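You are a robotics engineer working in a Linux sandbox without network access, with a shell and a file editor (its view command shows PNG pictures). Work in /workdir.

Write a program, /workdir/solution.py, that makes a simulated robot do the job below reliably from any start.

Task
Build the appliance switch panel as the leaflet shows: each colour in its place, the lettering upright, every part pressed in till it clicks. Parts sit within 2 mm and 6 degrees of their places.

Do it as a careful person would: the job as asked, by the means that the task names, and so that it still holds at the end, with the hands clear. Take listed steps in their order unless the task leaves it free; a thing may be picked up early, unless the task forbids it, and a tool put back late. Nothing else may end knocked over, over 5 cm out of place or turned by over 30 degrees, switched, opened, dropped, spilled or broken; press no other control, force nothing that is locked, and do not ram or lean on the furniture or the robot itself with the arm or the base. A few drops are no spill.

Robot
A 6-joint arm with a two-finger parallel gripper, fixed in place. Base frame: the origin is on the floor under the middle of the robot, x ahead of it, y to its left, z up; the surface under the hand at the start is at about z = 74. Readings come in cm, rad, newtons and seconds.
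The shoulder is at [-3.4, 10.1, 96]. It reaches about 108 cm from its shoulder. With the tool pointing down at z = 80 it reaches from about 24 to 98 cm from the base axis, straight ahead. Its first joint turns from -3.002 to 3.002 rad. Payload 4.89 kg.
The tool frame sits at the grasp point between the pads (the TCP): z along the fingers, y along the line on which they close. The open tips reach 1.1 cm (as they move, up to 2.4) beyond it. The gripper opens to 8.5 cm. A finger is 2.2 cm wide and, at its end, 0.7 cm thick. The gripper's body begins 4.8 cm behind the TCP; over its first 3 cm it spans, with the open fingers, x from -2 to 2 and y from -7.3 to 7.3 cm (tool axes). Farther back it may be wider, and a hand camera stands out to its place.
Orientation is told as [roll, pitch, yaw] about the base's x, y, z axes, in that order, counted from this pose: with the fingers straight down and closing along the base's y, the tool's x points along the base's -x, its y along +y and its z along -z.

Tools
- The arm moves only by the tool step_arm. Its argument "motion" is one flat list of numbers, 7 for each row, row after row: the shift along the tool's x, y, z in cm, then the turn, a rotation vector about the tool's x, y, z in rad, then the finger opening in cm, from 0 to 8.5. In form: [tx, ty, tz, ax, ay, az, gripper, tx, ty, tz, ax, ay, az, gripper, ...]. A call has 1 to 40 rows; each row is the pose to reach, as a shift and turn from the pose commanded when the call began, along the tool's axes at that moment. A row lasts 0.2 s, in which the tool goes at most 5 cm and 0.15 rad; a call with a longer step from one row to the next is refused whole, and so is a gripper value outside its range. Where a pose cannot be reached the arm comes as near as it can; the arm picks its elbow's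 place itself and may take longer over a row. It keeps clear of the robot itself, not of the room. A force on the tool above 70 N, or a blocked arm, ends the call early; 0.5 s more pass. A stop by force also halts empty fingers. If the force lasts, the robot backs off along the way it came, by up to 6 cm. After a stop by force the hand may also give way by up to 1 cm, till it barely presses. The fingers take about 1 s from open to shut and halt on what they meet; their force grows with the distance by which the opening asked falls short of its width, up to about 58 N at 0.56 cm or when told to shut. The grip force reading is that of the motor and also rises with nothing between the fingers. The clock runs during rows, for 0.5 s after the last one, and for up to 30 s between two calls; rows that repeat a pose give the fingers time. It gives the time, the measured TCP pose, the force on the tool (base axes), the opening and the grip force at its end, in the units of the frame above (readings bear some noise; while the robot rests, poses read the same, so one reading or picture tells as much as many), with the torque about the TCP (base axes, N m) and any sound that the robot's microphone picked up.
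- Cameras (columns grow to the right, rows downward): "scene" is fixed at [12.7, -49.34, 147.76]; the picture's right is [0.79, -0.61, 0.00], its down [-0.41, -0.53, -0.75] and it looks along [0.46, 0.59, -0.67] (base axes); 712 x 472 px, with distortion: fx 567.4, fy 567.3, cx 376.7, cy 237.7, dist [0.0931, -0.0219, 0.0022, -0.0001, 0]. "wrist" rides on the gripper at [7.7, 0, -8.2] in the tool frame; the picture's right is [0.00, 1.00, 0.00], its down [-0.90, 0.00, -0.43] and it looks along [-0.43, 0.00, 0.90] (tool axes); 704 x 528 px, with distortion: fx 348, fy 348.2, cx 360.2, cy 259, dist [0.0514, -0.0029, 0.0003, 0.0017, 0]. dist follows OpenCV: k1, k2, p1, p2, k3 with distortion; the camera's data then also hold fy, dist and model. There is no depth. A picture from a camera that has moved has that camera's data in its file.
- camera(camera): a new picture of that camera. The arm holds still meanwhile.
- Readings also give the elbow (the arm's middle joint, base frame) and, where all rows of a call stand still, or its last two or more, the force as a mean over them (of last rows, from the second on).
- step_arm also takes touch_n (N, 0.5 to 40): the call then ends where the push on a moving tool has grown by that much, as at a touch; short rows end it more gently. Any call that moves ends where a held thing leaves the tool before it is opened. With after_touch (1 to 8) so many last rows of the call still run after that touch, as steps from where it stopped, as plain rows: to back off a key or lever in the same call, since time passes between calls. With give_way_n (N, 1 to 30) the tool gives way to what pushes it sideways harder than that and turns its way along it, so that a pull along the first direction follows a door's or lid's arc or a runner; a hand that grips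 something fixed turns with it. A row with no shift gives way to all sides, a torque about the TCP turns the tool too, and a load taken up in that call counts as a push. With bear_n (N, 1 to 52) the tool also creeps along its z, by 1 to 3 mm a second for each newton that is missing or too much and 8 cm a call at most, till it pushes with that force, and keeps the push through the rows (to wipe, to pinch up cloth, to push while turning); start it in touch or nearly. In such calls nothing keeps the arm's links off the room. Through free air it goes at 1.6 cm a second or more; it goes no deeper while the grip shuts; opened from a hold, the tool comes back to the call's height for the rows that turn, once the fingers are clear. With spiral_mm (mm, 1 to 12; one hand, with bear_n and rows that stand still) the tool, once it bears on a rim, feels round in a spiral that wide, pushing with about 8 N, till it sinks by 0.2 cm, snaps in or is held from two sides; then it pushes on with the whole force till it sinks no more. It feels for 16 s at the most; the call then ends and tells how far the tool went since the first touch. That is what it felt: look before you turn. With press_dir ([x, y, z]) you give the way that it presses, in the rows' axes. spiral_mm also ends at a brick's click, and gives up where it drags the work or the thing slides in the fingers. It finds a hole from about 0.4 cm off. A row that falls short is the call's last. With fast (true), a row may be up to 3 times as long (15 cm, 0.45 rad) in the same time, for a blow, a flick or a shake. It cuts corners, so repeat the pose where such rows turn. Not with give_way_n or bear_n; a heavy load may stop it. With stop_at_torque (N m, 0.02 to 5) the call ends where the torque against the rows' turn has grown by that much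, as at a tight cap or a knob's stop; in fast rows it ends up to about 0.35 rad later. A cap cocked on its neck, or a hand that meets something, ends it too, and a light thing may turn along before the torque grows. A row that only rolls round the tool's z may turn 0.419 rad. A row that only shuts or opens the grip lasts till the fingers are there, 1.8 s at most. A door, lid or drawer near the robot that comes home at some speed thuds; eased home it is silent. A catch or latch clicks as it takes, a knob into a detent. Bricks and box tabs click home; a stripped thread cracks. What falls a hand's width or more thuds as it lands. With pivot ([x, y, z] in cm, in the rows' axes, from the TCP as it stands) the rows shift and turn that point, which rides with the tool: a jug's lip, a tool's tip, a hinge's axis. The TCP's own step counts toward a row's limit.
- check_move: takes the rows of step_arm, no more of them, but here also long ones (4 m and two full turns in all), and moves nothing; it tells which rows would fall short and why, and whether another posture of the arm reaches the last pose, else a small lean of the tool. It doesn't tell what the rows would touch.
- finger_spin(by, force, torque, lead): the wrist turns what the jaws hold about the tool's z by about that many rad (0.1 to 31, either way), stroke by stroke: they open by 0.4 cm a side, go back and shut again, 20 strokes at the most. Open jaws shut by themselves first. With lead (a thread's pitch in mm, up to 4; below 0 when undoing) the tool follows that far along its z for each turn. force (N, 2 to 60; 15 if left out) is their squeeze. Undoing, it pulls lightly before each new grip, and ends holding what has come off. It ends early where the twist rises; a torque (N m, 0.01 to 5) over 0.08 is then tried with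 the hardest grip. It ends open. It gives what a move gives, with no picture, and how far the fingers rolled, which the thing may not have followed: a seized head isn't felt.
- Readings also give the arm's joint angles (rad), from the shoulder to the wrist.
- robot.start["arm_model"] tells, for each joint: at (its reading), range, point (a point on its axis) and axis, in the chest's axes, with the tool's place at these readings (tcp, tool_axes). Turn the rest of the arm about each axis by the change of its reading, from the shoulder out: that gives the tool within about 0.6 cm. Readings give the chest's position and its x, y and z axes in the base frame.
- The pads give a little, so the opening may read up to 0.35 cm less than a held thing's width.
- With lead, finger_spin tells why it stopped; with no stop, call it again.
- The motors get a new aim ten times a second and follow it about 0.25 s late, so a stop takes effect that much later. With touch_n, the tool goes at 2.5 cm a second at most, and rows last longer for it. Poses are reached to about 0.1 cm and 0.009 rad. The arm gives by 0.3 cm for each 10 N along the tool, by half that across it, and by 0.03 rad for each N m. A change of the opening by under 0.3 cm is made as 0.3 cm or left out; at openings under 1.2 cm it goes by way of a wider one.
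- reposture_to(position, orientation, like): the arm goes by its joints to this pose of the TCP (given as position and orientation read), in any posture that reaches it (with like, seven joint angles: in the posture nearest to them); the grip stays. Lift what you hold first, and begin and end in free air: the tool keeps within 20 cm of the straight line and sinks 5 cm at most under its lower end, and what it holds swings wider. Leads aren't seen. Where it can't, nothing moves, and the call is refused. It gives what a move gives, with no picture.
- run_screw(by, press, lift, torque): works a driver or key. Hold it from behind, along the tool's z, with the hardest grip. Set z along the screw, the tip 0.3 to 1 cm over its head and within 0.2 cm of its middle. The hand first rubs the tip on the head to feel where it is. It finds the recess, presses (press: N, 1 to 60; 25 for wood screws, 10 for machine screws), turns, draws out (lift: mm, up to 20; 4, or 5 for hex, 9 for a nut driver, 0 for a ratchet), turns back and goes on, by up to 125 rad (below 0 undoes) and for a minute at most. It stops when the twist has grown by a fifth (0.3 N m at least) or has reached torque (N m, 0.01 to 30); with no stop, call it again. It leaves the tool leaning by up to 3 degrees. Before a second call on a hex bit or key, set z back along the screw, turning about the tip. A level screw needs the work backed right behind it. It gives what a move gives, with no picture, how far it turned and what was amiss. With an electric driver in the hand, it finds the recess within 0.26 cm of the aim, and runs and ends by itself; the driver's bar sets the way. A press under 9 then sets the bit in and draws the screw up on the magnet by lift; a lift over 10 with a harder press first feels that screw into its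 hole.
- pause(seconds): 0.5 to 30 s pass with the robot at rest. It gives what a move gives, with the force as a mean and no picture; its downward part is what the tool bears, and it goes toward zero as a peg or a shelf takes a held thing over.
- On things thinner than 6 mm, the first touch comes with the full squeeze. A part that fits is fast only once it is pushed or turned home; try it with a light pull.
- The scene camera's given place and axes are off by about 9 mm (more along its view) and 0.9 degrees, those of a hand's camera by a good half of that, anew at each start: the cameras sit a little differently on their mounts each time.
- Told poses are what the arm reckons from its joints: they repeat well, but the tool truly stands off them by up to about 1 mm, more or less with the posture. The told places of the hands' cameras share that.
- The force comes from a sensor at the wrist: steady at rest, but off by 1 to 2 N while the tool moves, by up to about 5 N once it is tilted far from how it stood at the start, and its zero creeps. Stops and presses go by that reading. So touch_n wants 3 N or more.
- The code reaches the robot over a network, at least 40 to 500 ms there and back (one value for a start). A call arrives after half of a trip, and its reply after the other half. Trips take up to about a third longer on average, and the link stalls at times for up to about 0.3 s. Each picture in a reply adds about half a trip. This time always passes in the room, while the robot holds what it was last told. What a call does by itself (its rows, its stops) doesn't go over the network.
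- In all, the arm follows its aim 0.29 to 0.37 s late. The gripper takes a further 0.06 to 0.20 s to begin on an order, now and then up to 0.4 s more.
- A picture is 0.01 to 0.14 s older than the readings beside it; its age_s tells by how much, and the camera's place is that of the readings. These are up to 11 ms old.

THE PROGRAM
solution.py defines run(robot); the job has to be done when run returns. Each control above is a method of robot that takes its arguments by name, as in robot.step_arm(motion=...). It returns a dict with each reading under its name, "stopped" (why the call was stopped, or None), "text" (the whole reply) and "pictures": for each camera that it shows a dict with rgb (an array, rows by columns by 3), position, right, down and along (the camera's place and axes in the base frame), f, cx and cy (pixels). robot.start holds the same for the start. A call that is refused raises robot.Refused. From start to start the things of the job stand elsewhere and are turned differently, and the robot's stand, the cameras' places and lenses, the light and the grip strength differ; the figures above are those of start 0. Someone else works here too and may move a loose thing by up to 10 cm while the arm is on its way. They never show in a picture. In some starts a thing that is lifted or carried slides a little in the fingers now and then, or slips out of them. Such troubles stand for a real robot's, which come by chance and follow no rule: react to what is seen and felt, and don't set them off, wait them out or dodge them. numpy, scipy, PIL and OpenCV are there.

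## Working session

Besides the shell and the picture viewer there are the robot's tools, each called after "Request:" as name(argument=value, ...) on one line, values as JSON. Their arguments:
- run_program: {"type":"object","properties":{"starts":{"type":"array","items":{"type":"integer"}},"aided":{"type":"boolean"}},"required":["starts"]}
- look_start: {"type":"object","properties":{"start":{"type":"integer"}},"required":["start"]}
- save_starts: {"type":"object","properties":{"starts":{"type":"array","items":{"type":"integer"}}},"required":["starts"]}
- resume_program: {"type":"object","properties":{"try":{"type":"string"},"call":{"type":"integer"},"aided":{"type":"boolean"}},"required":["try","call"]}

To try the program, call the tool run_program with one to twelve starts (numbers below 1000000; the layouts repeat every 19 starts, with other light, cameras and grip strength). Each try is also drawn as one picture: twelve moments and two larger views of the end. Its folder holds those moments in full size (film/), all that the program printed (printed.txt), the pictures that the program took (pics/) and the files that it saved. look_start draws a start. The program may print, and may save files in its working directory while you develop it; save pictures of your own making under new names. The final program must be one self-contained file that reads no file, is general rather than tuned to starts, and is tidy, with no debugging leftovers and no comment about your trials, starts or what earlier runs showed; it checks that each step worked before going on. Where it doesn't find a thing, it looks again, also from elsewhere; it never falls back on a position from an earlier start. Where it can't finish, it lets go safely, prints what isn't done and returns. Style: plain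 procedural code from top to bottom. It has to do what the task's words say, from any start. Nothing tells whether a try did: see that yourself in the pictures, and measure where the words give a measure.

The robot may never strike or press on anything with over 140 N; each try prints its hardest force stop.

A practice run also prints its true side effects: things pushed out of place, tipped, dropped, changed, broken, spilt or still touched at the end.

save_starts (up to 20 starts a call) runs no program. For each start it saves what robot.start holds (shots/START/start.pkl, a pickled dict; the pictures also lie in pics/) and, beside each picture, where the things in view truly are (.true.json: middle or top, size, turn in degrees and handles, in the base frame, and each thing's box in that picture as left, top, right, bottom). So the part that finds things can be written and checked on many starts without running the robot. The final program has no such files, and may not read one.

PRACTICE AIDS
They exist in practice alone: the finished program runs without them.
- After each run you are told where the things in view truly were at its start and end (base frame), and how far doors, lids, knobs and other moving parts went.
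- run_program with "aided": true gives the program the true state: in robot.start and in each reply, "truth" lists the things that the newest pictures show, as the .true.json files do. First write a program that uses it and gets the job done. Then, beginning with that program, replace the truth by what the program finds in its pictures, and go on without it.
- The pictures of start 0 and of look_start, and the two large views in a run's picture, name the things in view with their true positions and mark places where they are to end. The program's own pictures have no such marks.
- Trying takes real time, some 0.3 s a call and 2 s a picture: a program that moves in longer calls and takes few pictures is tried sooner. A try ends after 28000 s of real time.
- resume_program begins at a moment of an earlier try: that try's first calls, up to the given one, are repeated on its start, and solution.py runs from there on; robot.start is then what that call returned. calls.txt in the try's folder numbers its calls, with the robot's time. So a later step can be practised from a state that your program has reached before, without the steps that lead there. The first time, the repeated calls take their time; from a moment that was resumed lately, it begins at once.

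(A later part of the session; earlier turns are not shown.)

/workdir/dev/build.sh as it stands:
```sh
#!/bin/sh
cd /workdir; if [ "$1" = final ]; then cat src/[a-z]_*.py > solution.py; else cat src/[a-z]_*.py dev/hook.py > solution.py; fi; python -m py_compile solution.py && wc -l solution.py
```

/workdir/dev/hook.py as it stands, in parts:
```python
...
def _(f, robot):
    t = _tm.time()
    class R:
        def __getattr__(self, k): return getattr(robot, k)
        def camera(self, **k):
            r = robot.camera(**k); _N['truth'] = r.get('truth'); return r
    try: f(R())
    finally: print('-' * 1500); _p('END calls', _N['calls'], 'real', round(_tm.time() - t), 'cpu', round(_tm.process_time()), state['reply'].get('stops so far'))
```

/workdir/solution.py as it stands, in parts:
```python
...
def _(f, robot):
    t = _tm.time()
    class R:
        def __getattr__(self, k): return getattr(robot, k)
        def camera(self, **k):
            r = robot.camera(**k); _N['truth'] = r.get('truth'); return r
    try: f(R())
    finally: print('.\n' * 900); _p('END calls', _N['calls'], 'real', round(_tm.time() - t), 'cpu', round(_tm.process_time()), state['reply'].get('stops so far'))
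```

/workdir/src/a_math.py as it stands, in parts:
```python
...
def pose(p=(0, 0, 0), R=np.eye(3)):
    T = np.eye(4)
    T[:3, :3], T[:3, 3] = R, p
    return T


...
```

Request:
run_program(starts=[20,21,22,23,24,25], aided=true)

```text
start 20: the program ran to its end; ended at 405 s after 217 calls; force stops 0; side effects: none; picture: runs/011_start20/film.png
truly, at the start (base frame, cm): cable grommet middle [69.8, 29.7, 75.0], turned 85.0 degrees; cable grommet middle [84.8, 24.8, 75.0], turned 105.0 degrees; earth terminal block middle [89.5, 24.6, 74.7], turned -55.0 degrees; neutral terminal block middle [58.1, 26.4, 74.7], turned 125.0 degrees; grid frame middle [71.5, 46.0, 75.6], turned -90.0 degrees; oven switch module middle [62.3, -13.1, 75.2], turned -106.0 degrees; hob switch module middle [72.8, -16.4, 75.2], turned -90.0 degrees; fridge switch module middle [60.1, 0.4, 75.2], turned 32.0 degrees; dishwasher switch module middle [87.1, 16.7, 75.2], turned -21.0 degrees; dimmer module middle [53.8, 11.5, 75.2], turned 72.0 degrees; fan module middle [52.8, -21.3, 75.2], turned 72.0 degrees; microwave switch module middle [75.1, -26.8, 75.2], turned -164.0 degrees; fuse module middle [81.9, 32.2, 75.2], turned 0.0 degrees; cover plate middle [88.5, -7.0, 75.6], turned -90.0 degrees; fuse carrier middle [56.7, 21.4, 74.9], turned -42.0 degrees; control knob middle [74.8, 33.8, 74.7], turned -154.0 degrees
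truly, at the end (base frame, cm): cable grommet middle [70.5, 13.6, 75.7], turned 102.0 degrees; cable grommet middle [70.5, 18.4, 75.7], turned 170.0 degrees; earth terminal block middle [75.5, 18.8, 76.2], turned -90.0 degrees; neutral terminal block middle [75.6, 13.2, 76.3], turned 90.0 degrees; grid frame middle [71.5, 46.0, 75.6], turned -90.0 degrees; oven switch module middle [62.3, -13.1, 75.2], turned -106.0 degrees; hob switch module middle [72.8, -16.4, 75.2], turned -90.0 degrees; fridge switch module middle [60.1, 0.4, 75.2], turned 32.0 degrees; dishwasher switch module middle [87.1, 16.7, 75.2], turned -21.0 degrees; dimmer module middle [53.8, 11.5, 75.2], turned 72.0 degrees; fan module middle [52.8, -21.3, 75.2], turned 72.0 degrees; microwave switch module middle [75.1, -26.8, 75.2], turned -164.0 degrees; fuse module middle [81.9, 32.2, 75.2], turned 0.0 degrees; cover plate middle [88.5, -7.0, 75.6], turned -90.0 degrees; fuse carrier middle [56.7, 21.4, 74.9], turned -42.0 degrees; control knob middle [74.8, 33.8, 74.7], turned -154.0 degrees
[365 p31]  STUCK it has slid in the fingers ['run', 'fit_part', 'insert', 'line_up']
[365 p31]  RECOVER held neutral block 1.4 [ 3.12 -2.86  7.  ]
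[372 p31]    touch [ 0.01  0.02  1.01 -0.02 -0.11  0.  ] F [0.4, -1.0, 2.2]
[380 p32]  locate neutral block [  0.1  -20.58   0.01] up [0. 0. 1.] match 0.78 sight 1.00 [] pics 1
[397 p32]  pick neutral block [ 0. -0. 70.] w 1.40/1.20 open 2.6 False
[399 p33]   held [ 0.31 -0.02 -0.36 -0.03 -0.35 -0.5 ] match 0.46 [(array([-0.25,  0.04,  0.51]), 90.0, 90)]
[399 p33]  STUCK it has slid in the fingers ['run', 'fit_part', 'insert', 'line_up']
Not done: the neutral block, because it has slid in the fingers.
.
.
.
.
.
.
.
.
.
.
.
.
.
.
.
.
.
.
.
.
.
.
.
.
.
.
.
.
.
.
.
.
.
.
.
.
.
.
.
.
.
.
.
.
.
.
.
.
.
.
.
.
.
.
.
.
.
.
.
.
.
.
.
.
.
.
.
.
.
.
.
.
.
.
.
.
.
.
.
.
.
.
.
.
.
.
.
.
.
.
.
.
.
.
.
.
.
.
.
.
.
.
.
.
.
.
.
.
.
.
.
.
.
.
.
.
.
.
.
.
.
.
.
.
.
.
.
.
.
.
.
.
.
.
.
.
.
.
.
.
.
.
.
.
.
.
.
.
.
.
.
.
.
.
.
.
.
.
.
.
.
.
.
.
.
.
.
.
.
.
.
.
.
.
.
.
.
.
.
.
.
.
.
.
.
.
.
.
.
.
.
.
.
.
.
.
.
.
.
.
.
.
.
.
.
.
.
.
.
.
.
.
.
.
.
.
.
.
.
.
.
.
.
.
.
.
.
.
.
.
.
.
.
.
.
.
.
.
.
.
.
.
.
.
.
.
.
.
.
.
.
.
.
.
.
.
.
.
.
.
.
.
.
.
.
.
.
.
.
.
.
.
.
.
.
.
.
.
.
.
.
.
.
.
.
.
.
.
.
.
.
.
.
.
.
.
.
.
.
.
.
.
.
.
.
.
.
.
.
.
.
.
.
.
.
.
.
.
.
.
.
.
.
.
.
.
.
.
.
.
.
.
.
.
.
.
.
.
.
.
.
.
.
.
.
.
.
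.
.
.
.
.
.
.
.
.
.
.
.
.
.
.
.
.
.
.
.
.
.
.
.
.
.
.
.
.
.
.
.
.
.
.
.
.
.
.
.
.
.
.
.
.
.
.
.
.
.
.
.
.
.
.
.
.
.
.
.
.
.
.
.
.
.
.
.
.
.
.
.
.
.
.
.
.
.
.
.
.
.
.
.
.
.
.
.
.
.
.
.
.
.
.
.
.
.
.
.
.
.
.
.
.
.
.
.
.
.
.
.
.
.
.
.
.
.
.
.
.
.
.
.
.
.
.
.
.
.
.
.
.
.
.
.
.
.
.
.
.
.
.
.
.
.
.
.
.
.
.
.
.
.
.
.
.
.
.
.
.
.
.
.
.
.
.
.
.
.
.
.
.
.
.
.
.
.
.
.
.
.
.
.
.
.
.
.
.
.
.
.
.
.
.
.
.
.
.
.
.
.
.
.
.
.
.
.
.
.
.
.
.
.
.
.
.
.
.
.
.
.
.
.
.
.
.
.
.
.
.
.
.
.
.
.
.
.
.
.
.
.
.
.
.
.
.
.
.
.
.
.
.
.
.
.
.
.
.
.
.
.
.
.
.
.
.
.
.
.
.
.
.
.
.
.
.
.
.
.
.
.
.
.
.
.
.
.
.
.
.
.
.
.
.
.
.
.
.
.
.
.
.
.
.
.
.
.
.
.
.
.
.
.
.
.
.
.
.
.
.
.
.
.
.
.
.
.
.
.
.
.
.
.
.
.
.
.
.
.
.
.
.
.
.
.
.
.
.
.
.
.
.
.
.
.
.
.
.
.
.
.
.
.
.
.
.
.
.
.
.
.
.
.
.
.
.
.
.
.
.
.
.
.
.
.
.
.
.
.
.
.
.
.
.
.
.
.
.
.
.
.
.
.
.
.
.
.
.
.
.
.
.
.
.
.
.
.
.
.
.
.
.
.
.
.
.
.
.
.
.
.
.
.
.
.
.
.
.
.
.
.
.
.
.
.
.
.
.
.
.
.
.
.
.
.
.
.
.
.
.
.
.
.
.
.
.
.
.
.
.
.
.
.
.
.
.
.
.
.
.
.
.
.
.
.
.
.
.
.
.
.
.
.
.
.
.
.
.
.
.
.
.
.
.
.
.
.
.
.
.
.
.
.
.
.
.
.
.
.
.
.
.
.
.
.
.
.
.
.
.
.
.
.
.
.
.
.
.
.
.
.
.
.
.
.
.
.
.
.
.
.
.

[404 p33] END calls 184 real 265 cpu 23 None

start 21: the program ran to its end; ended at 1029 s after 579 calls; force stops 0; side effects: none; picture: runs/011_start21/film.png
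truly, at the start (base frame, cm): cable grommet middle [57.9, 27.5, 75.0], turned 39.0 degrees; cable grommet middle [42.0, 4.3, 75.0], turned 37.0 degrees; earth terminal block middle [71.0, 23.8, 74.7], turned 134.0 degrees; neutral terminal block middle [74.0, 36.5, 74.7], turned -31.0 degrees; grid frame middle [56.5, 41.0, 75.6], turned -90.0 degrees; oven switch module middle [52.4, -10.1, 75.2], turned -9.0 degrees; hob switch module middle [41.3, -3.6, 75.2], turned 11.0 degrees; fridge switch module middle [75.6, -25.4, 75.2], turned 1.0 degrees; dishwasher switch module middle [73.1, 12.2, 75.2], turned -37.0 degrees; dimmer module middle [47.3, -27.3, 75.2], turned -119.0 degrees; fan module middle [72.4, 1.2, 75.2], turned 125.0 degrees; microwave switch module middle [61.5, -15.0, 75.2], turned 167.0 degrees; fuse module middle [39.3, 11.7, 75.2], turned 19.0 degrees; cover plate middle [73.5, -12.0, 75.6], turned -90.0 degrees; fuse carrier middle [70.9, 40.8, 74.9], turned -65.0 degrees; control knob middle [71.0, 56.6, 74.7], turned 72.0 degrees
truly, at the end (base frame, cm): oven switch module middle [60.6, 14.8, 79.3], turned -90.0 degrees; hob switch module middle [60.6, 12.3, 79.3], turned -90.0 degrees; fridge switch module middle [60.6, 9.7, 79.3], turned -90.0 degrees; dishwasher switch module middle [60.6, 7.2, 79.3], turned -90.0 degrees; dimmer module middle [54.4, 14.8, 79.6], turned -90.0 degrees; fan module middle [54.4, 12.3, 79.6], turned -90.0 degrees; microwave switch module middle [54.4, 9.7, 79.3], turned -90.0 degrees; fuse module middle [54.4, 7.2, 79.1], turned -90.0 degrees; cover plate middle [57.5, 11.0, 80.2], turned -90.0 degrees; fuse carrier middle [70.9, 40.8, 74.9], turned -65.0 degrees; control knob middle [71.0, 56.6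, 74.7], turned 72.0 degrees; control knob middle [63.4, 30.3, 74.7], turned 80.0 degrees
, 4.0]
[970 p53] STEP cover
[974 p54]  locate cover [ 15.98 -22.98   1.29] up [ 0. -0.  1.] match 0.85 sight 1.00 [] pics 1
[991 p54]  pick cover [ -0.  -0. -90.] w 3.04/3.06 open 4.5 False
[994 p55]   held [-0.02 -0.02  0.02  0.08 -0.32  0.05] match 0.68 [(array([-0.  ,  0.01, -0.  ]), -90.0, 0)]
[994 p55]   panel [0.03 0.02 0.02] lean [  0.3  -0.1 -89.8]
[1016 p55]    touch [0.01 0.01 1.21 0.11 0.29 0.09] F [0.7, 0.3, 1.1]
[1024 p55]   push [((1.31),[0.7,0.3,1.1]),((1.3),8.6),((1.29),18.3),((1.28),25.8),((1.27),35.7),((1.26),43.2),((1.26),52.9),((1.28),1.7)] NOCLICK [-0.06  0.4 ] [0.2, -0.2, 1.7]
Not done: the cover, because it did not click.
.
.
.
.
.
.
.
.
.
.
.
.
.
.
.
.
.
.
.
.
.
.
.
.
.
.
.
.
.
.
.
.
.
.
.
.
.
.
.
.
.
.
.
.
.
.
.
.
.
.
.
.
.
.
.
.
.
.
.
.
.
.
.
.
.
.
.
.
.
.
.
.
.
.
.
.
.
.
.
.
.
.
.
.
.
.
.
.
.
.
.
.
.
.
.
.
.
.
.
.
.
.
.
.
.
.
.
.
.
.
.
.
.
.
.
.
.
.
.
.
.
.
.
.
.
.
.
.
.
.
.
.
.
.
.
.
.
.
.
.
.
.
.
.
.
.
.
.
.
.
.
.
.
.
.
.
.
.
.
.
.
.
.
.
.
.
.
.
.
.
.
.
.
.
.
.
.
.
.
.
.
.
.
.
.
.
.
.
.
.
.
.
.
.
.
.
.
.
.
.
.
.
.
.
.
.
.
.
.
.
.
.
.
.
.
.
.
.
.
.
.
.
.
.
.
.
.
.
.
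.
.
.
.
.
.
.
.
.
.
.
.
.
.
.
.
.
.
.
.
.
.
.
.
.
.
.
.
.
.
.
.
.
.
.
.
.
.
.
.
.
.
.
.
.
.
.
.
.
.
.
.
.
.
.
.
.
.
.
.
.
.
.
.
.
.
.
.
.
.
.
.
.
.
.
.
.
.
.
.
.
.
.
.
.
.
.
.
.
.
.
.
.
.
.
.
.
.
.
.
.
.
.
.
.
.
.
.
.
.
.
.
.
.
.
.
.
.
.
.
.
.
.
.
.
.
.
.
.
.
.
.
.
.
.
.
.
.
.
.
.
.
.
.
.
.
.
.
.
.
.
.
.
.
.
.
.
.
.
.
.
.
.
.
.
.
.
.
.
.
.
.
.
.
.
.
.
.
.
.
.
.
.
.
.
.
.
.
.
.
.
.
.
.
.
.
.
.
.
.
.
.
.
.
.
.
.
.
.
.
.
.
.
.
.
.
.
.
.
.
.
.
.
.
.
.
.
.
.
.
.
.
.
.
.
.
.
.
.
.
.
.
.
.
.
.
.
.
.
.
.
.
.
.
.
.
.
.
.
.
.
.
.
.
.
.
.
.
.
.
.
.
.
.
.
.
.
.
.
.
.
.
.
.
.
.
.
.
.
.
.
.
.
.
.
.
.
.
.
.
.
.
.
.
.
.
.
.
.
.
.
.
.
.
.
.
.
.
.
.
.
.
.
.
.
.
.
.
.
.
.
.
.
.
.
.
.
.
.
.
.
.
.
.
.
.
.
.
.
.
.
.
.
.
.
.
.
.
.
.
.
.
.
.
.
.
.
.
.
.
.
.
.
.
.
.
.
.
.
.
.
.
.
.
.
.
.
.
.
.
.
.
.
.
.
.
.
.
.
.
.
.
.
.
.
.
.
.
.
.
.
.
.
.
.
.
.
.
.
.
.
.
.
.
.
.
.
.
.
.
.
.
.
.
.
.
.
.
.
.
.
.
.
.
.
.
.
.
.
.
.
.
.
.
.
.
.
.
.
.
.
.
.
.
.
.
.
.
.
.
.
.
.
.
.
.
.
.
.
.
.
.
.
.
.
.
.
.
.
.
.
.
.
.
.
.
.
.
.
.
.
.
.
.
.
.
.
.
.
.
.
.
.
.
.
.
.
.
.
.
.
.
.
.
.
.
.
.
.
.
.
.
.
.
.
.
.
.
.
.
.
.
.
.
.
.
.
.
.
.
.
.
.
.
.
.
.
.
.
.
.
.
.
.
.
.
.
.
.
.
.
.
.
.
.
.
.
.
.
.
.
.
.
.
.
.
.
.
.
.
.
.
.
.
.
.
.
.
.
.
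.
.
.
.
.
.
.
.
.
.
.
.
.
.
.
.
.
.
.
.
.
.
.
.
.
.
.
.
.
.
.
.
.
.
.
.
.
.
.
.
.
.
.
.
.
.
.
.
.
.
.
.
.
.
.
.
.
.
.
.
.
.
.
.
.
.
.
.
.
.
.

[1029 p55] END calls 524 real 648 cpu 40 None

start 22: the program ran to its end; ended at 1205 s after 719 calls; force stops 0; side effects: none; picture: runs/011_start22/film.png
truly, at the start (base frame, cm): cable grommet middle [61.2, 34.1, 75.0], turned 126.0 degrees; cable grommet middle [87.0, 1.0, 75.0], turned -41.0 degrees; earth terminal block middle [64.8, 27.1, 74.7], turned 66.0 degrees; neutral terminal block middle [87.5, 49.7, 74.7], turned 163.0 degrees; grid frame middle [71.5, 41.0, 75.6], turned -90.0 degrees; oven switch module middle [65.3, -25.1, 75.2], turned 160.0 degrees; hob switch module middle [83.9, -28.3, 75.2], turned -16.0 degrees; fridge switch module middle [66.2, -3.9, 75.2], turned 15.0 degrees; dishwasher switch module middle [52.8, 18.4, 75.2], turned -131.0 degrees; dimmer module middle [74.7, -28.3, 75.2], turned 172.0 degrees; fan module middle [54.1, -5.4, 75.2], turned 71.0 degrees; microwave switch module middle [51.1, -17.9, 75.2], turned -98.0 degrees; fuse module middle [84.9, 14.5, 75.2], turned -102.0 degrees; cover plate middle [88.5, -12.0, 75.6], turned -90.0 degrees; fuse carrier middle [84.9, 5.9, 74.9], turned -71.0 degrees; control knob middle [86.3, 27.1, 74.7], turned 118.0 degrees
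truly, at the end (base frame, cm): oven switch module middle [75.6, 14.8, 79.3], turned -90.0 degrees; hob switch module middle [75.6, 12.3, 79.3], turned -90.0 degrees; fridge switch module middle [75.6, 9.8, 79.3], turned -90.0 degrees; dishwasher switch module middle [75.6, 7.2, 79.3], turned -90.0 degrees; dimmer module middle [69.4, 14.8, 79.6], turned -90.0 degrees; fan module middle [69.4, 12.3, 79.6], turned -90.0 degrees; microwave switch module middle [69.4, 9.8, 79.3], turned -90.0 degrees; fuse module middle [69.4, 7.2, 79.1], turned -90.0 degrees; cover plate middle [72.5, 11.0, 80.1], turned -90.0 degrees; fuse carrier middle [69.4, 7.2, 80.7], turned -90.0 degrees; control knob middle [69.4, 14.8, 81.5], turned -163.0 degrees; control knob middle [69.4, 12.3, 81.5], turned 3.0 degrees
  -90. ]
[1176 p65]    touch [ 0.03 -0.04  0.9  -0.2   0.2  -0.05] F [-0.6, -0.8, 2.3]
[1178 p66]   held [ 0.    0.    0.    0.   -0.08  0.01] match 0.78 [(array([-0.06, -0.02,  0.04]), -90.0, 1)]
[1178 p66]   panel [0.03 0.03 0.03] lean [  0.2   0.  -90. ]
[1187 p66]    touch [-0.   -0.07  0.9   0.24 -0.15 -0.09] F [-0.5, -1.3, 2.0]
[1193 p66]     move None stopped in row 2: it sank and bears again, or is held from two sides; the commanded pose is now the measured one F [0.0, 0.6, 1.9] w 2.39 [-3.1  -3.95 10.07]
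[1197 p66]   push [((0.86),[0.0,0.6,1.9]),((0.82),8.0),((0.64),13.0),((0.17),11.2),((0.17),2.8)] click [-0.03 -0.13] [0.3, -0.3, 2.8]
.
.
.
.
.
.
.
.
.
.
.
.
.
.
.
.
.
.
.
.
.
.
.
.
.
.
.
.
.
.
.
.
.
.
.
.
.
.
.
.
.
.
.
.
.
.
.
.
.
.
.
.
.
.
.
.
.
.
.
.
.
.
.
.
.
.
.
.
.
.
.
.
.
.
.
.
.
.
.
.
.
.
.
.
.
.
.
.
.
.
.
.
.
.
.
.
.
.
.
.
.
.
.
.
.
.
.
.
.
.
.
.
.
.
.
.
.
.
.
.
.
.
.
.
.
.
.
.
.
.
.
.
.
.
.
.
.
.
.
.
.
.
.
.
.
.
.
.
.
.
.
.
.
.
.
.
.
.
.
.
.
.
.
.
.
.
.
.
.
.
.
.
.
.
.
.
.
.
.
.
.
.
.
.
.
.
.
.
.
.
.
.
.
.
.
.
.
.
.
.
.
.
.
.
.
.
.
.
.
.
.
.
.
.
.
.
.
.
.
.
.
.
.
.
.
.
.
.
.
.
.
.
.
.
.
.
.
.
.
.
.
.
.
.
.
.
.
.
.
.
.
.
.
.
.
.
.
.
.
.
.
.
.
.
.
.
.
.
.
.
.
.
.
.
.
.
.
.
.
.
.
.
.
.
.
.
.
.
.
.
.
.
.
.
.
.
.
.
.
.
.
.
.
.
.
.
.
.
.
.
.
.
.
.
.
.
.
.
.
.
.
.
.
.
.
.
.
.
.
.
.
.
.
.
.
.
.
.
.
.
.
.
.
.
.
.
.
.
.
.
.
.
.
.
.
.
.
.
.
.
.
.
.
.
.
.
.
.
.
.
.
.
.
.
.
.
.
.
.
.
.
.
.
.
.
.
.
.
.
.
.
.
.
.
.
.
.
.
.
.
.
.
.
.
.
.
.
.
.
.
.
.
.
.
.
.
.
.
.
.
.
.
.
.
.
.
.
.
.
.
.
.
.
.
.
.
.
.
.
.
.
.
.
.
.
.
.
.
.
.
.
.
.
.
.
.
.
.
.
.
.
.
.
.
.
.
.
.
.
.
.
.
.
.
.
.
.
.
.
.
.
.
.
.
.
.
.
.
.
.
.
.
.
.
.
.
.
.
.
.
.
.
.
.
.
.
.
.
.
.
.
.
.
.
.
.
.
.
.
.
.
.
.
.
.
.
.
.
.
.
.
.
.
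.
.
.
.
.
.
.
.
.
.
.
.
.
.
.
.
.
.
.
.
.
.
.
.
.
.
.
.
.
.
.
.
.
.
.
.
.
.
.
.
.
.
.
.
.
.
.
.
.
.
.
.
.
.
.
.
.
.
.
.
.
.
.
.
.
.
.
.
.
.
.
.
.
.
.
.
.
.
.
.
.
.
.
.
.
.
.
.
.
.
.
.
.
.
.
.
.
.
.
.
.
.
.
.
.
.
.
.
.
.
.
.
.
.
.
.
.
.
.
.
.
.
.
.
.
.
.
.
.
.
.
.
.
.
.
.
.
.
.
.
.
.
.
.
.
.
.
.
.
.
.
.
.
.
.
.
.
.
.
.
.
.
.
.
.
.
.
.
.
.
.
.
.
.
.
.
.
.
.
.
.
.
.
.
.
.
.
.
.
.
.
.
.
.
.
.
.
.
.
.
.
.
.
.
.
.
.
.
.
.
.
.
.
.
.
.
.
.
.
.
.
.
.
.
.
.
.
.
.
.
.
.
.
.
.
.
.
.
.
.
.
.
.
.
.
.
.
.
.
.
.
.
.
.
.
.
.
.
.
.
.
.
.
.
.
.
.
.
.
.
.
.
.
.
.
.
.
.
.
.
.
.
.
.
.
.
.
.
.
.
.
.
.
.
.
.
.
.
.
.
.
.
.
.
.
.
.
.
.
.
.
.
.
.
.
.
.
.
.
.
.
.
.
.
.
.
.
.
.
.
.
.
.
.
.
.
.
.
.
.
.
.
.
.
.
.
.
.
.
.
.
.
.
.
.
.
.
.
.
.
.
.
.
.
.
.
.

[1205 p66] END calls 653 real 843 cpu 39 None

start 23: the program ran to its end; ended at 1174 s after 658 calls; force stops 0; side effects: none; picture: runs/011_start23/film.png
truly, at the start (base frame, cm): cable grommet middle [79.0, 35.0, 75.0], turned -30.0 degrees; cable grommet middle [71.1, 29.2, 75.0], turned -144.0 degrees; earth terminal block middle [75.7, 54.0, 74.7], turned 126.0 degrees; neutral terminal block middle [63.4, 28.3, 74.7], turned 126.0 degrees; grid frame middle [66.5, 41.0, 75.6], turned -90.0 degrees; oven switch module middle [82.0, 8.0, 75.2], turned -151.0 degrees; hob switch module middle [43.4, -26.6, 75.2], turned 124.0 degrees; fridge switch module middle [46.6, -0.6, 75.2], turned 23.0 degrees; dishwasher switch module middle [61.4, -3.3, 75.2], turned 0.0 degrees; dimmer module middle [71.6, -34.5, 75.2], turned 168.0 degrees; fan module middle [52.0, -17.5, 75.2], turned -32.0 degrees; microwave switch module middle [67.8, -6.3, 75.2], turned 20.0 degrees; fuse module middle [62.3, -18.4, 75.2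], turned -107.0 degrees; cover plate middle [83.5, -12.0, 75.6], turned -90.0 degrees; fuse carrier middle [77.1, 28.0, 74.9], turned -8.0 degrees; control knob middle [49.5, 10.3, 74.7], turned -101.0 degrees
truly, at the end (base frame, cm): oven switch module middle [70.6, 14.8, 79.3], turned -90.0 degrees; hob switch module middle [70.6, 12.3, 79.3], turned -90.0 degrees; fridge switch module middle [70.6, 9.7, 79.3], turned -90.0 degrees; dishwasher switch module middle [70.6, 7.2, 79.3], turned -90.0 degrees; dimmer module middle [64.4, 14.8, 79.6], turned -90.0 degrees; fan module middle [64.4, 12.3, 79.6], turned -90.0 degrees; microwave switch module middle [64.4, 9.7, 79.3], turned -90.0 degrees; fuse module middle [64.4, 7.2, 79.1], turned -90.0 degrees; cover plate middle [67.5, 11.0, 80.1], turned -90.0 degrees; fuse carrier middle [64.4, 7.2, 80.7], turned -90.0 degrees; control knob middle [64.4, 12.3, 81.5], turned -12.0 degrees; control knob middle [64.4, 14.8, 81.5], turned -127.0 degrees
  -90.4]
[1139 p59]    touch [ 0.07 -0.05  0.86 -0.18 -0.03 -0.11] F [0.3, -1.3, 2.5]
[1142 p60]   held [-0.    0.    0.    0.01 -0.09  0.01] match 0.75 [(array([-0.05,  0.06, -0.01]), -90.0, 0)]
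[1142 p60]   panel [-0.01  0.04  0.04] lean [  0.2   0.  -90.3]
[1151 p60]    touch [-0.02  0.12  1.14  0.24  0.08 -0.32] F [0.7, -1.2, 1.2]
[1161 p60]     move None stopped in row 2: it sank and bears again, or is held from two sides; the commanded pose is now the measured one F [2.9, -0.7, 0.7] w 2.4 [-3.13 -3.68  9.81]
[1166 p60]   push [((0.61),[2.9,-0.7,0.7]),((0.61),9.6),((0.55),15.7),((0.13),13.2),((0.13),0.4)] click [0.02 0.01] [1.4, -0.4, 0.4]
.
.
.
.
.
.
.
.
.
.
.
.
.
.
.
.
.
.
.
.
.
.
.
.
.
.
.
.
.
.
.
.
.
.
.
.
.
.
.
.
.
.
.
.
.
.
.
.
.
.
.
.
.
.
.
.
.
.
.
.
.
.
.
.
.
.
.
.
.
.
.
.
.
.
.
.
.
.
.
.
.
.
.
.
.
.
.
.
.
.
.
.
.
.
.
.
.
.
.
.
.
.
.
.
.
.
.
.
.
.
.
.
.
.
.
.
.
.
.
.
.
.
.
.
.
.
.
.
.
.
.
.
.
.
.
.
.
.
.
.
.
.
.
.
.
.
.
.
.
.
.
.
.
.
.
.
.
.
.
.
.
.
.
.
.
.
.
.
.
.
.
.
.
.
.
.
.
.
.
.
.
.
.
.
.
.
.
.
.
.
.
.
.
.
.
.
.
.
.
.
.
.
.
.
.
.
.
.
.
.
.
.
.
.
.
.
.
.
.
.
.
.
.
.
.
.
.
.
.
.
.
.
.
.
.
.
.
.
.
.
.
.
.
.
.
.
.
.
.
.
.
.
.
.
.
.
.
.
.
.
.
.
.
.
.
.
.
.
.
.
.
.
.
.
.
.
.
.
.
.
.
.
.
.
.
.
.
.
.
.
.
.
.
.
.
.
.
.
.
.
.
.
.
.
.
.
.
.
.
.
.
.
.
.
.
.
.
.
.
.
.
.
.
.
.
.
.
.
.
.
.
.
.
.
.
.
.
.
.
.
.
.
.
.
.
.
.
.
.
.
.
.
.
.
.
.
.
.
.
.
.
.
.
.
.
.
.
.
.
.
.
.
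.
.
.
.
.
.
.
.
.
.
.
.
.
.
.
.
.
.
.
.
.
.
.
.
.
.
.
.
.
.
.
.
.
.
.
.
.
.
.
.
.
.
.
.
.
.
.
.
.
.
.
.
.
.
.
.
.
.
.
.
.
.
.
.
.
.
.
.
.
.
.
.
.
.
.
.
.
.
.
.
.
.
.
.
.
.
.
.
.
.
.
.
.
.
.
.
.
.
.
.
.
.
.
.
.
.
.
.
.
.
.
.
.
.
.
.
.
.
.
.
.
.
.
.
.
.
.
.
.
.
.
.
.
.
.
.
.
.
.
.
.
.
.
.
.
.
.
.
.
.
.
.
.
.
.
.
.
.
.
.
.
.
.
.
.
.
.
.
.
.
.
.
.
.
.
.
.
.
.
.
.
.
.
.
.
.
.
.
.
.
.
.
.
.
.
.
.
.
.
.
.
.
.
.
.
.
.
.
.
.
.
.
.
.
.
.
.
.
.
.
.
.
.
.
.
.
.
.
.
.
.
.
.
.
.
.
.
.
.
.
.
.
.
.
.
.
.
.
.
.
.
.
.
.
.
.
.
.
.
.
.
.
.
.
.
.
.
.
.
.
.
.
.
.
.
.
.
.
.
.
.
.
.
.
.
.
.
.
.
.
.
.
.
.
.
.
.
.
.
.
.
.
.
.
.
.
.
.
.
.
.
.
.
.
.
.
.
.
.
.
.
.
.
.
.
.
.
.
.
.
.
.
.
.
.
.
.
.
.
.
.
.
.
.
.
.
.
.
.
.
.
.
.
.
.
.
.
.
.
.
.
.
.
.
.
.
.
.
.
.
.
.
.
.
.
.
.
.
.
.
.
.
.
.
.
.
.
.
.
.
.
.
.
.
.
.
.
.
.
.
.
.
.
.
.
.
.
.
.
.
.
.
.
.
.
.
.
.
.
.
.
.
.
.
.
.
.
.
.
.
.
.
.
.
.
.
.
.
.
.
.
.
.
.
.
.
.
.
.
.
.
.
.
.
.
.
.
.
.
.
.
.
.
.
.
.
.
.
.
.
.
.
.
.
.
.
.
.
.
.
.
.
.
.
.
.
.
.
.
.
.
.
.
.
.
.
.
.
.
.
.
.
.
.
.
.
.
.
.
.
.
.
.
.
.
.
.
.
.
.
.
.
.
.
.
.
.
.

[1174 p60] END calls 598 real 766 cpu 39 None

start 24: the program ran to its end; ended at 1512 s after 727 calls; force stops 0; side effects: none; picture: runs/011_start24/film.png
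truly, at the start (base frame, cm): cable grommet middle [86.0, 39.0, 75.0], turned -94.0 degrees; cable grommet middle [45.8, 1.6, 75.0], turned -81.0 degrees; earth terminal block middle [55.1, 7.8, 74.7], turned -63.0 degrees; neutral terminal block middle [93.3, 36.4, 74.7], turned 4.0 degrees; grid frame middle [66.5, 31.0, 75.6], turned -90.0 degrees; oven switch module middle [81.9, -36.7, 75.2], turned -62.0 degrees; hob switch module middle [63.3, -18.0, 75.2], turned 25.0 degrees; fridge switch module middle [71.6, -27.9, 75.2], turned -49.0 degrees; dishwasher switch module middle [43.5, -24.4, 75.2], turned 48.0 degrees; dimmer module middle [63.9, -39.8, 75.2], turned 7.0 degrees; fan module middle [73.5, -42.1, 75.2], turned 119.0 degrees; microwave switch module middle [57.8, -32.6, 75.2], turned -11.0 degrees; fuse module middle [55.4, -17.1, 75.2], turned -75.0 degrees; cover plate middle [83.5, -22.0, 75.6], turned -90.0 degrees; fuse carrier middle [70.2, 19.9, 74.9], turned -69.0 degrees; control knob middle [78.0, 19.1, 74.7], turned -15.0 degrees
truly, at the end (base frame, cm): oven switch module middle [70.6, 4.8, 79.3], turned -90.0 degrees; hob switch module middle [70.6, 2.3, 79.3], turned -90.0 degrees; fridge switch module middle [70.6, -0.3, 79.3], turned -90.0 degrees; dishwasher switch module middle [70.6, -2.8, 79.3], turned -90.0 degrees; dimmer module middle [64.4, 4.8, 79.6], turned -90.0 degrees; fan module middle [64.4, 2.3, 79.6], turned -90.0 degrees; microwave switch module middle [64.4, -0.3, 79.3], turned -90.0 degrees; fuse module middle [64.4, -2.8, 79.1], turned -90.0 degrees; cover plate middle [67.5, 1.0, 80.1], turned -90.0 degrees; fuse carrier middle [64.4, -2.8, 80.6], turned -90.0 degrees; control knob middle [64.4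, 2.3, 81.5], turned 111.0 degrees; control knob middle [64.4, 4.8, 81.5], turned -30.0 degrees
it_part', 'insert', 'line_up']
[1445 p66]  RECOVER held carrier 2.4 [-3.14 -3.69 12.63]
[1462 p67]  locate carrier [-17.93 -20.87  -0.  ] up [-0.  0.  1.] match 0.69 sight 1.00 [] pics 1
[1481 p67]  pick carrier [  0.   0. -89.] w 2.40/2.38 open 3.8 False
[1484 p68]   held [ 0.06 -0.01  0.03 -0.02 -0.07  0.  ] match 0.78 [(array([ 0.  , -0.14, -0.05]), -90.0, 0)]
[1484 p68]   panel [0.02 0.   0.02] lean [  0.   -0.  -89.7]
[1496 p68]    touch [ 0.02 -0.04  0.82 -0.15 -0.1   0.12] F [-1.1, 0.1, 2.6]
[1503 p68]   push [((0.84),[-1.1,0.1,2.6]),((0.77),8.6),((0.61),14.6),((0.55),19.2),((0.08),16.6),((0.08),1.2)] click [ 0.02 -0.04] [-0.2, 0.0, 1.2]
.
.
.
.
.
.
.
.
.
.
.
.
.
.
.
.
.
.
.
.
.
.
.
.
.
.
.
.
.
.
.
.
.
.
.
.
.
.
.
.
.
.
.
.
.
.
.
.
.
.
.
.
.
.
.
.
.
.
.
.
.
.
.
.
.
.
.
.
.
.
.
.
.
.
.
.
.
.
.
.
.
.
.
.
.
.
.
.
.
.
.
.
.
.
.
.
.
.
.
.
.
.
.
.
.
.
.
.
.
.
.
.
.
.
.
.
.
.
.
.
.
.
.
.
.
.
.
.
.
.
.
.
.
.
.
.
.
.
.
.
.
.
.
.
.
.
.
.
.
.
.
.
.
.
.
.
.
.
.
.
.
.
.
.
.
.
.
.
.
.
.
.
.
.
.
.
.
.
.
.
.
.
.
.
.
.
.
.
.
.
.
.
.
.
.
.
.
.
.
.
.
.
.
.
.
.
.
.
.
.
.
.
.
.
.
.
.
.
.
.
.
.
.
.
.
.
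.
.
.
.
.
.
.
.
.
.
.
.
.
.
.
.
.
.
.
.
.
.
.
.
.
.
.
.
.
.
.
.
.
.
.
.
.
.
.
.
.
.
.
.
.
.
.
.
.
.
.
.
.
.
.
.
.
.
.
.
.
.
.
.
.
.
.
.
.
.
.
.
.
.
.
.
.
.
.
.
.
.
.
.
.
.
.
.
.
.
.
.
.
.
.
.
.
.
.
.
.
.
.
.
.
.
.
.
.
.
.
.
.
.
.
.
.
.
.
.
.
.
.
.
.
.
.
.
.
.
.
.
.
.
.
.
.
.
.
.
.
.
.
.
.
.
.
.
.
.
.
.
.
.
.
.
.
.
.
.
.
.
.
.
.
.
.
.
.
.
.
.
.
.
.
.
.
.
.
.
.
.
.
.
.
.
.
.
.
.
.
.
.
.
.
.
.
.
.
.
.
.
.
.
.
.
.
.
.
.
.
.
.
.
.
.
.
.
.
.
.
.
.
.
.
.
.
.
.
.
.
.
.
.
.
.
.
.
.
.
.
.
.
.
.
.
.
.
.
.
.
.
.
.
.
.
.
.
.
.
.
.
.
.
.
.
.
.
.
.
.
.
.
.
.
.
.
.
.
.
.
.
.
.
.
.
.
.
.
.
.
.
.
.
.
.
.
.
.
.
.
.
.
.
.
.
.
.
.
.
.
.
.
.
.
.
.
.
.
.
.
.
.
.
.
.
.
.
.
.
.
.
.
.
.
.
.
.
.
.
.
.
.
.
.
.
.
.
.
.
.
.
.
.
.
.
.
.
.
.
.
.
.
.
.
.
.
.
.
.
.
.
.
.
.
.
.
.
.
.
.
.
.
.
.
.
.
.
.
.
.
.
.
.
.
.
.
.
.
.
.
.
.
.
.
.
.
.
.
.
.
.
.
.
.
.
.
.
.
.
.
.
.
.
.
.
.
.
.
.
.
.
.
.
.
.
.
.
.
.
.
.
.
.
.
.
.
.
.
.
.
.
.
.
.
.
.
.
.
.
.
.
.
.
.
.
.
.
.
.
.
.
.
.
.
.
.
.
.
.
.
.
.
.
.
.
.
.
.
.
.
.
.
.
.
.
.
.
.
.
.
.
.
.
.
.
.
.
.
.
.
.
.
.
.
.
.
.
.
.
.
.
.
.
.
.
.
.
.
.
.
.
.
.
.
.
.
.
.
.
.
.
.
.
.
.
.
.
.
.
.
.
.
.
.
.
.
.
.
.
.
.
.
.
.
.
.
.
.
.
.
.
.
.
.
.
.
.
.
.
.
.
.
.
.
.
.
.
.
.
.
.
.
.
.
.
.
.
.
.
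.
.
.
.
.
.
.
.
.
.
.
.
.
.
.
.
.
.
.
.
.
.
.
.
.
.
.
.
.
.
.
.
.
.
.
.
.
.
.
.
.
.
.
.
.
.
.
.
.
.
.
.
.
.
.
.
.
.
.
.
.
.
.
.
.
.
.
.
.
.
.
.
.
.

[1511 p68] END calls 659 real 968 cpu 43 None

start 25: the program ran to its end; ended at 1358 s after 710 calls; force stops 0; side effects: none; picture: runs/011_start25/film.png
truly, at the start (base frame, cm): cable grommet middle [46.3, 37.4, 75.0], turned 156.0 degrees; cable grommet middle [65.0, 25.8, 75.0], turned 123.0 degrees; earth terminal block middle [69.8, 5.7, 74.7], turned 17.0 degrees; neutral terminal block middle [59.9, 23.5, 74.7], turned 134.0 degrees; grid frame middle [56.5, 36.0, 75.6], turned -90.0 degrees; oven switch module middle [45.5, 0.0, 75.2], turned 3.0 degrees; hob switch module middle [36.1, 10.9, 75.2], turned 169.0 degrees; fridge switch module middle [52.7, -37.6, 75.2], turned 75.0 degrees; dishwasher switch module middle [66.3, -29.3, 75.2], turned 80.0 degrees; dimmer module middle [55.4, -18.4, 75.2], turned -11.0 degrees; fan module middle [73.5, -30.6, 75.2], turned 138.0 degrees; microwave switch module middle [35.9, -6.2, 75.2], turned 139.0 degrees; fuse module middle [46.6, -9.1, 75.2], turned 18.0 degrees; cover plate middle [73.5, -17.0, 75.6], turned -90.0 degrees; fuse carrier middle [42.8, 17.4, 74.9], turned 96.0 degrees; control knob middle [72.0, 30.3, 74.7], turned -19.0 degrees
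truly, at the end (base frame, cm): oven switch module middle [60.6, 9.8, 79.3], turned -90.0 degrees; hob switch module middle [60.6, 7.3, 79.3], turned -90.0 degrees; fridge switch module middle [60.6, 4.7, 79.3], turned -90.0 degrees; dishwasher switch module middle [60.6, 2.2, 79.3], turned -90.0 degrees; dimmer module middle [54.4, 9.8, 79.6], turned -90.0 degrees; fan module middle [54.4, 7.3, 79.6], turned -90.0 degrees; microwave switch module middle [54.4, 4.7, 79.3], turned -90.0 degrees; fuse module middle [54.4, 2.2, 79.1], turned -90.0 degrees; cover plate middle [57.5, 6.0, 80.1], turned -90.0 degrees; fuse carrier middle [54.4, 2.2, 80.6], turned 90.0 degrees; control knob middle [54.4, 9.8, 81.5], turned 47.0 degrees; control knob middle [54.4, 7.3, 81.5], turned 178.0 degrees
.71 11.57]
[1305 p65]    touch [ 0.01 -0.03  0.3  -0.18 -0.15  0.22] F [-1.0, -0.5, 2.1]
[1313 p66]  locate carrier [-18.04 -21.08   0.  ] up [-0. -0.  1.] match 0.72 sight 1.00 [] pics 1
[1331 p66]  pick carrier [ -0.   0. -90.] w 2.40/2.38 open 3.8 False
[1334 p67]   held [ 0.05  0.    0.02 -0.01 -0.06  0.03] match 0.79 [(array([ 0.09,  0.  , -0.02]), 90.0, 0)]
[1334 p67]   panel [0.03 0.02 0.02] lean [  0.    0.  -90.1]
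[1344 p67]    touch [ 0.01 -0.04  0.85 -0.24 -0.21 -0.08] F [-1.2, -0.4, 2.1]
[1350 p67]   push [((0.87),[-1.2,-0.4,2.1]),((0.8),9.4),((0.63),14.5),((0.53),20.3),((0.1),17.4),((0.1),0.6)] click [-0.01 -0.05] [-1.0, -1.0, 0.6]
.
.
.
.
.
.
.
.
.
.
.
.
.
.
.
.
.
.
.
.
.
.
.
.
.
.
.
.
.
.
.
.
.
.
.
.
.
.
.
.
.
.
.
.
.
.
.
.
.
.
.
.
.
.
.
.
.
.
.
.
.
.
.
.
.
.
.
.
.
.
.
.
.
.
.
.
.
.
.
.
.
.
.
.
.
.
.
.
.
.
.
.
.
.
.
.
.
.
.
.
.
.
.
.
.
.
.
.
.
.
.
.
.
.
.
.
.
.
.
.
.
.
.
.
.
.
.
.
.
.
.
.
.
.
.
.
.
.
.
.
.
.
.
.
.
.
.
.
.
.
.
.
.
.
.
.
.
.
.
.
.
.
.
.
.
.
.
.
.
.
.
.
.
.
.
.
.
.
.
.
.
.
.
.
.
.
.
.
.
.
.
.
.
.
.
.
.
.
.
.
.
.
.
.
.
.
.
.
.
.
.
.
.
.
.
.
.
.
.
.
.
.
.
.
.
.
.
.
.
.
.
.
.
.
.
.
.
.
.
.
.
.
.
.
.
.
.
.
.
.
.
.
.
.
.
.
.
.
.
.
.
.
.
.
.
.
.
.
.
.
.
.
.
.
.
.
.
.
.
.
.
.
.
.
.
.
.
.
.
.
.
.
.
.
.
.
.
.
.
.
.
.
.
.
.
.
.
.
.
.
.
.
.
.
.
.
.
.
.
.
.
.
.
.
.
.
.
.
.
.
.
.
.
.
.
.
.
.
.
.
.
.
.
.
.
.
.
.
.
.
.
.
.
.
.
.
.
.
.
.
.
.
.
.
.
.
.
.
.
.
.
.
.
.
.
.
.
.
.
.
.
.
.
.
.
.
.
.
.
.
.
.
.
.
.
.
.
.
.
.
.
.
.
.
.
.
.
.
.
.
.
.
.
.
.
.
.
.
.
.
.
.
.
.
.
.
.
.
.
.
.
.
.
.
.
.
.
.
.
.
.
.
.
.
.
.
.
.
.
.
.
.
.
.
.
.
.
.
.
.
.
.
.
.
.
.
.
.
.
.
.
.
.
.
.
.
.
.
.
.
.
.
.
.
.
.
.
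.
.
.
.
.
.
.
.
.
.
.
.
.
.
.
.
.
.
.
.
.
.
.
.
.
.
.
.
.
.
.
.
.
.
.
.
.
.
.
.
.
.
.
.
.
.
.
.
.
.
.
.
.
.
.
.
.
.
.
.
.
.
.
.
.
.
.
.
.
.
.
.
.
.
.
.
.
.
.
.
.
.
.
.
.
.
.
.
.
.
.
.
.
.
.
.
.
.
.
.
.
.
.
.
.
.
.
.
.
.
.
.
.
.
.
.
.
.
.
.
.
.
.
.
.
.
.
.
.
.
.
.
.
.
.
.
.
.
.
.
.
.
.
.
.
.
.
.
.
.
.
.
.
.
.
.
.
.
.
.
.
.
.
.
.
.
.
.
.
.
.
.
.
.
.
.
.
.
.
.
.
.
.
.
.
.
.
.
.
.
.
.
.
.
.
.
.
.
.
.
.
.
.
.
.
.
.
.
.
.
.
.
.
.
.
.
.
.
.
.
.
.
.
.
.
.
.
.
.
.
.
.
.
.
.
.
.
.
.
.
.
.
.
.
.
.
.
.
.
.
.
.
.
.
.
.
.
.
.
.
.
.
.
.
.
.
.
.
.
.
.
.
.
.
.
.
.
.
.
.
.
.
.
.
.
.
.
.
.
.
.
.
.
.
.
.
.
.
.
.
.
.
.
.
.
.
.
.
.
.
.
.
.
.
.
.
.
.
.
.
.
.
.
.
.
.
.
.
.
.
.
.
.
.
.
.
.
.
.
.
.
.
.
.
.
.
.
.
.
.
.
.
.
.
.
.
.
.
.
.
.
.
.
.
.
.
.
.
.
.
.
.
.
.
.
.
.
.
.
.
.
.
.
.
.
.
.
.
.
.
.
.
.
.
.
.
.
.
.
.
.
.
.
.
.
.
.
.
.
.
.
.
.

[1358 p67] END calls 643 real 896 cpu 43 None
```

```bash
cd /workdir; python - <<'E'
s=open('dev/hook.py').read().replace("print('.\\n' * 900)","print('-' * 1500)")
open('dev/hook.py','w').write(s)
E
grep -n "1500" dev/hook.py; cat > dev/log.sh <<'E'
#!/bin/sh
# odd events of runs
for d in "$@"; do echo "== $d"; grep -E "STUCK|RECOVER|NOCLICK|  move |Not done|END|survey|Traceback|Error|pics ([2-9]|[1-9][0-9])" /workdir/runs/$d/printed.txt | tail -n +2 | sed 's/; the commanded pose.*one//; s/(\(\-\?[0-9.]*\))/\1/g' | cut -c1-${W:-190}; done
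E
chmod +x dev/log.sh; grep -v '^\.$' runs/011_start20/printed.txt | sed -n '/STEP neutral/,$p' | head -24 | cut -c1-200; dev/log.sh 011_start2{1,2,3,4,5}
```

```text
82:    finally: print('-' * 1500); _p('END calls', _N['calls'], 'real', round(_tm.time() - t), 'cpu', round(_tm.process_time()), state['reply'].get('stops so far'))
[188 p21] STEP neutral block
[193 p22]  locate neutral block [-14.43  10.35   0.01] up [ 0. -0.  1.] match 1.00 sight 1.00 [] pics 1
[210 p22]     move None stopped in row 2: the held thing left the tool; the commanded pose is now the measured one F [-0.4, -1.3, -0.3] w 0.0 [-14.44  10.37   7.04]
[210 p22]  STUCK stopped in row 2: the held thing left the tool; the commanded pose is now the measured one ['fit_part', 'fetch', 'pick', 'rise', 'go']
[210 p22]  pick neutral block [  0.  -0. -55.] w 0.00/1.20 open 2.6 False
[210 p22]  RECOVER held neutral block 0.0 [-14.44  10.37   7.04]
[216 p23]  locate neutral block [-13.02  11.36   0.61] up [1. 0. 0.] match 1.00 sight 1.00 [] pics 1
[230 p23]  pick neutral block [  0.  -0. -56.] w 1.40/1.40 open 2.8 True
[235 p23]    touch [ 0.01  0.05  0.32 -0.15  0.07  0.27] F [-0.5, -0.2, 0.7]
[243 p24]  locate neutral block [-14.9   15.03   0.01] up [0. 0. 1.] match 0.81 sight 1.00 [] pics 1
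[260 p24]  pick neutral block [  0.  -0. 110.] w 1.40/1.20 open 2.6 False
[262 p25]   held [ 0.27 -0.02 -0.44 -0.03 -1.53 -0.5 ] match 0.59 [(array([-0.29,  0.02,  0.57]), 90.0, 90)]
[262 p25]  STUCK it has slid in the fingers ['run', 'fit_part', 'insert', 'line_up']
[262 p25]  RECOVER held neutral block 1.4 [ 3.01 -2.79  7.04]
[270 p25]    touch [-0.03 -0.07  0.79  0.15  0.03  0.11] F [-0.6, -0.9, 1.1]
[277 p26]  locate neutral block [  0.01 -20.72   0.01] up [0. 0. 1.] match 0.75 sight 1.00 [] pics 1
[294 p26]  pick neutral block [  0.  -0. -90.] w 1.40/1.20 open 2.6 False
[296 p27]   held [-0.13  0.12 -0.04 -0.03 18.52  0.35] match 0.73 [(array([ 0.28, -0.09,  0.07]), 90.0, 90)]
[296 p27]  STUCK it has slid in the fingers ['run', 'fit_part', 'insert', 'line_up']
[296 p27]  RECOVER held neutral block 1.4 [ 3.05 -2.8   7.13]
[304 p27]    touch [ 0.1  -0.03  0.98  0.05  0.12  0.09] F [-0.3, -1.1, 1.6]
[312 p28]  locate neutral block [  0.1  -20.84   0.01] up [0. 0. 1.] match 0.75 sight 1.00 [] pics 1
[328 p28]  pick neutral block [ 0. -0. 71.] w 1.40/1.20 open 2.6 False
[331 p29]   held [ 0.29 -0.02 -0.36 -0.03 -0.77 -0.57] match 0.55 [(array([-0.23,  0.01,  0.51]), 90.0, 89)]
== 011_start21
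[1024 p55]   push [(1.31,[0.7,0.3,1.1]),(1.3,8.6),(1.29,18.3),(1.28,25.8),(1.27,35.7),(1.26,43.2),(1.26,52.9),(1.28,1.7)] NOCLICK [-0.06  0.4 ] [0.2, -0.2, 1.7]
Not done: the cover, because it did not click.
[1029 p55] END calls 524 real 648 cpu 40 None
== 011_start22
[273 p26]   push [(0.19,[0.0,-0.8,3.6]),(0.18,9.5),(0.17,18.3),(0.16,24.5),(-0.03,27.5),(0.01,-0.4)] NOCLICK [-0.01 -0.01] [-0.1, -0.3, -0.4]
[1116 p62]     move None stopped in row 2: it sank and bears again, or is held from two sides F [0.8, 0.7, 1.7] w 2.39 [-3.13 -3.94 10.08]
[1134 p63]     move None stopped in row 2: it sank and bears again, or is held from two sides F [0.6, 0.2, 1.6] w 2.39 [-3.13 -3.89 10.11]
[1135 p63]  STUCK it does not go into its seat ['<module>', 'run', 'fit_part', 'insert']
[1135 p63]  RECOVER held carrier 2.39 [-3.16 -3.89 11.54]
[1193 p66]     move None stopped in row 2: it sank and bears again, or is held from two sides F [0.0, 0.6, 1.9] w 2.39 [-3.1  -3.95 10.07]
[1205 p66] END calls 653 real 843 cpu 39 None
== 011_start23
[274 p25]   push [(0.2,[0.7,-0.9,3.9]),(0.19,11.6),(0.18,18.6),(0.17,24.7),(-0.13,26.3),(-0.11,0.2)] NOCLICK [ 0.02 -0.03] [0.2, -1.5, 0.2]
[1161 p60]     move None stopped in row 2: it sank and bears again, or is held from two sides F [2.9, -0.7, 0.7] w 2.4 [-3.13 -3.68  9.81]
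[1174 p60] END calls 598 real 766 cpu 39 None
== 011_start24
[150 p19]  STUCK part and panel could not be made out together ['run', 'fit_part', 'insert', 'line_up']
[150 p19]  RECOVER held grommet 2.4 [-1.86 -2.33  7.15]
[391 p28]   push [(0.49,[-0.7,-0.1,1.0]),(0.47,5.5),(0.45,13.0),(0.45,23.8),(0.29,27.4),(-0.07,27.2),(-0.07,0.7)] NOCLICK [0.09 0.05] [-0.4, -0.1, 0.7]
[1305 p59]     move None stopped in row 2: it sank and bears again, or is held from two sides F [-0.4, 0.9, 2.5] w 2.08 [-3.03  3.8   9.85]
[1343 p61]  STUCK it has slid in the fingers ['run', 'fit_part', 'insert', 'line_up']
[1343 p61]  RECOVER held knob 2.03 [-3.14  1.28 12.01]
[1406 p64]     move None stopped in row 2: it sank and bears again, or is held from two sides F [-0.7, 0.4, 2.0] w 2.08 [-3.08  1.33  9.81]
[1445 p66]  STUCK it has slid in the fingers ['run', 'fit_part', 'insert', 'line_up']
[1445 p66]  RECOVER held carrier 2.4 [-3.14 -3.69 12.63]
[1511 p68] END calls 659 real 968 cpu 43 None
== 011_start25
[936 p49]  STUCK it has slid in the fingers ['run', 'fit_part', 'insert', 'line_up']
[936 p49]  RECOVER held microwave 3.0 [-3.05 -1.26 13.01]
[1282 p64]     move None stopped in row 2: it sank and bears again, or is held from two sides F [-0.8, -0.1, 2.6] w 2.4 [-3.09 -3.82 10.13]
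[1296 p65]     move None stopped in row 2: it sank and bears again, or is held from two sides F [-0.4, -0.4, 2.4] w 2.4 [-3.15 -3.72 10.16]
[1297 p65]  STUCK it does not go into its seat ['<module>', 'run', 'fit_part', 'insert']
[1297 p65]  RECOVER held carrier 2.4 [-3.15 -3.71 11.57]
[1358 p67] END calls 643 real 896 cpu 43 None
```

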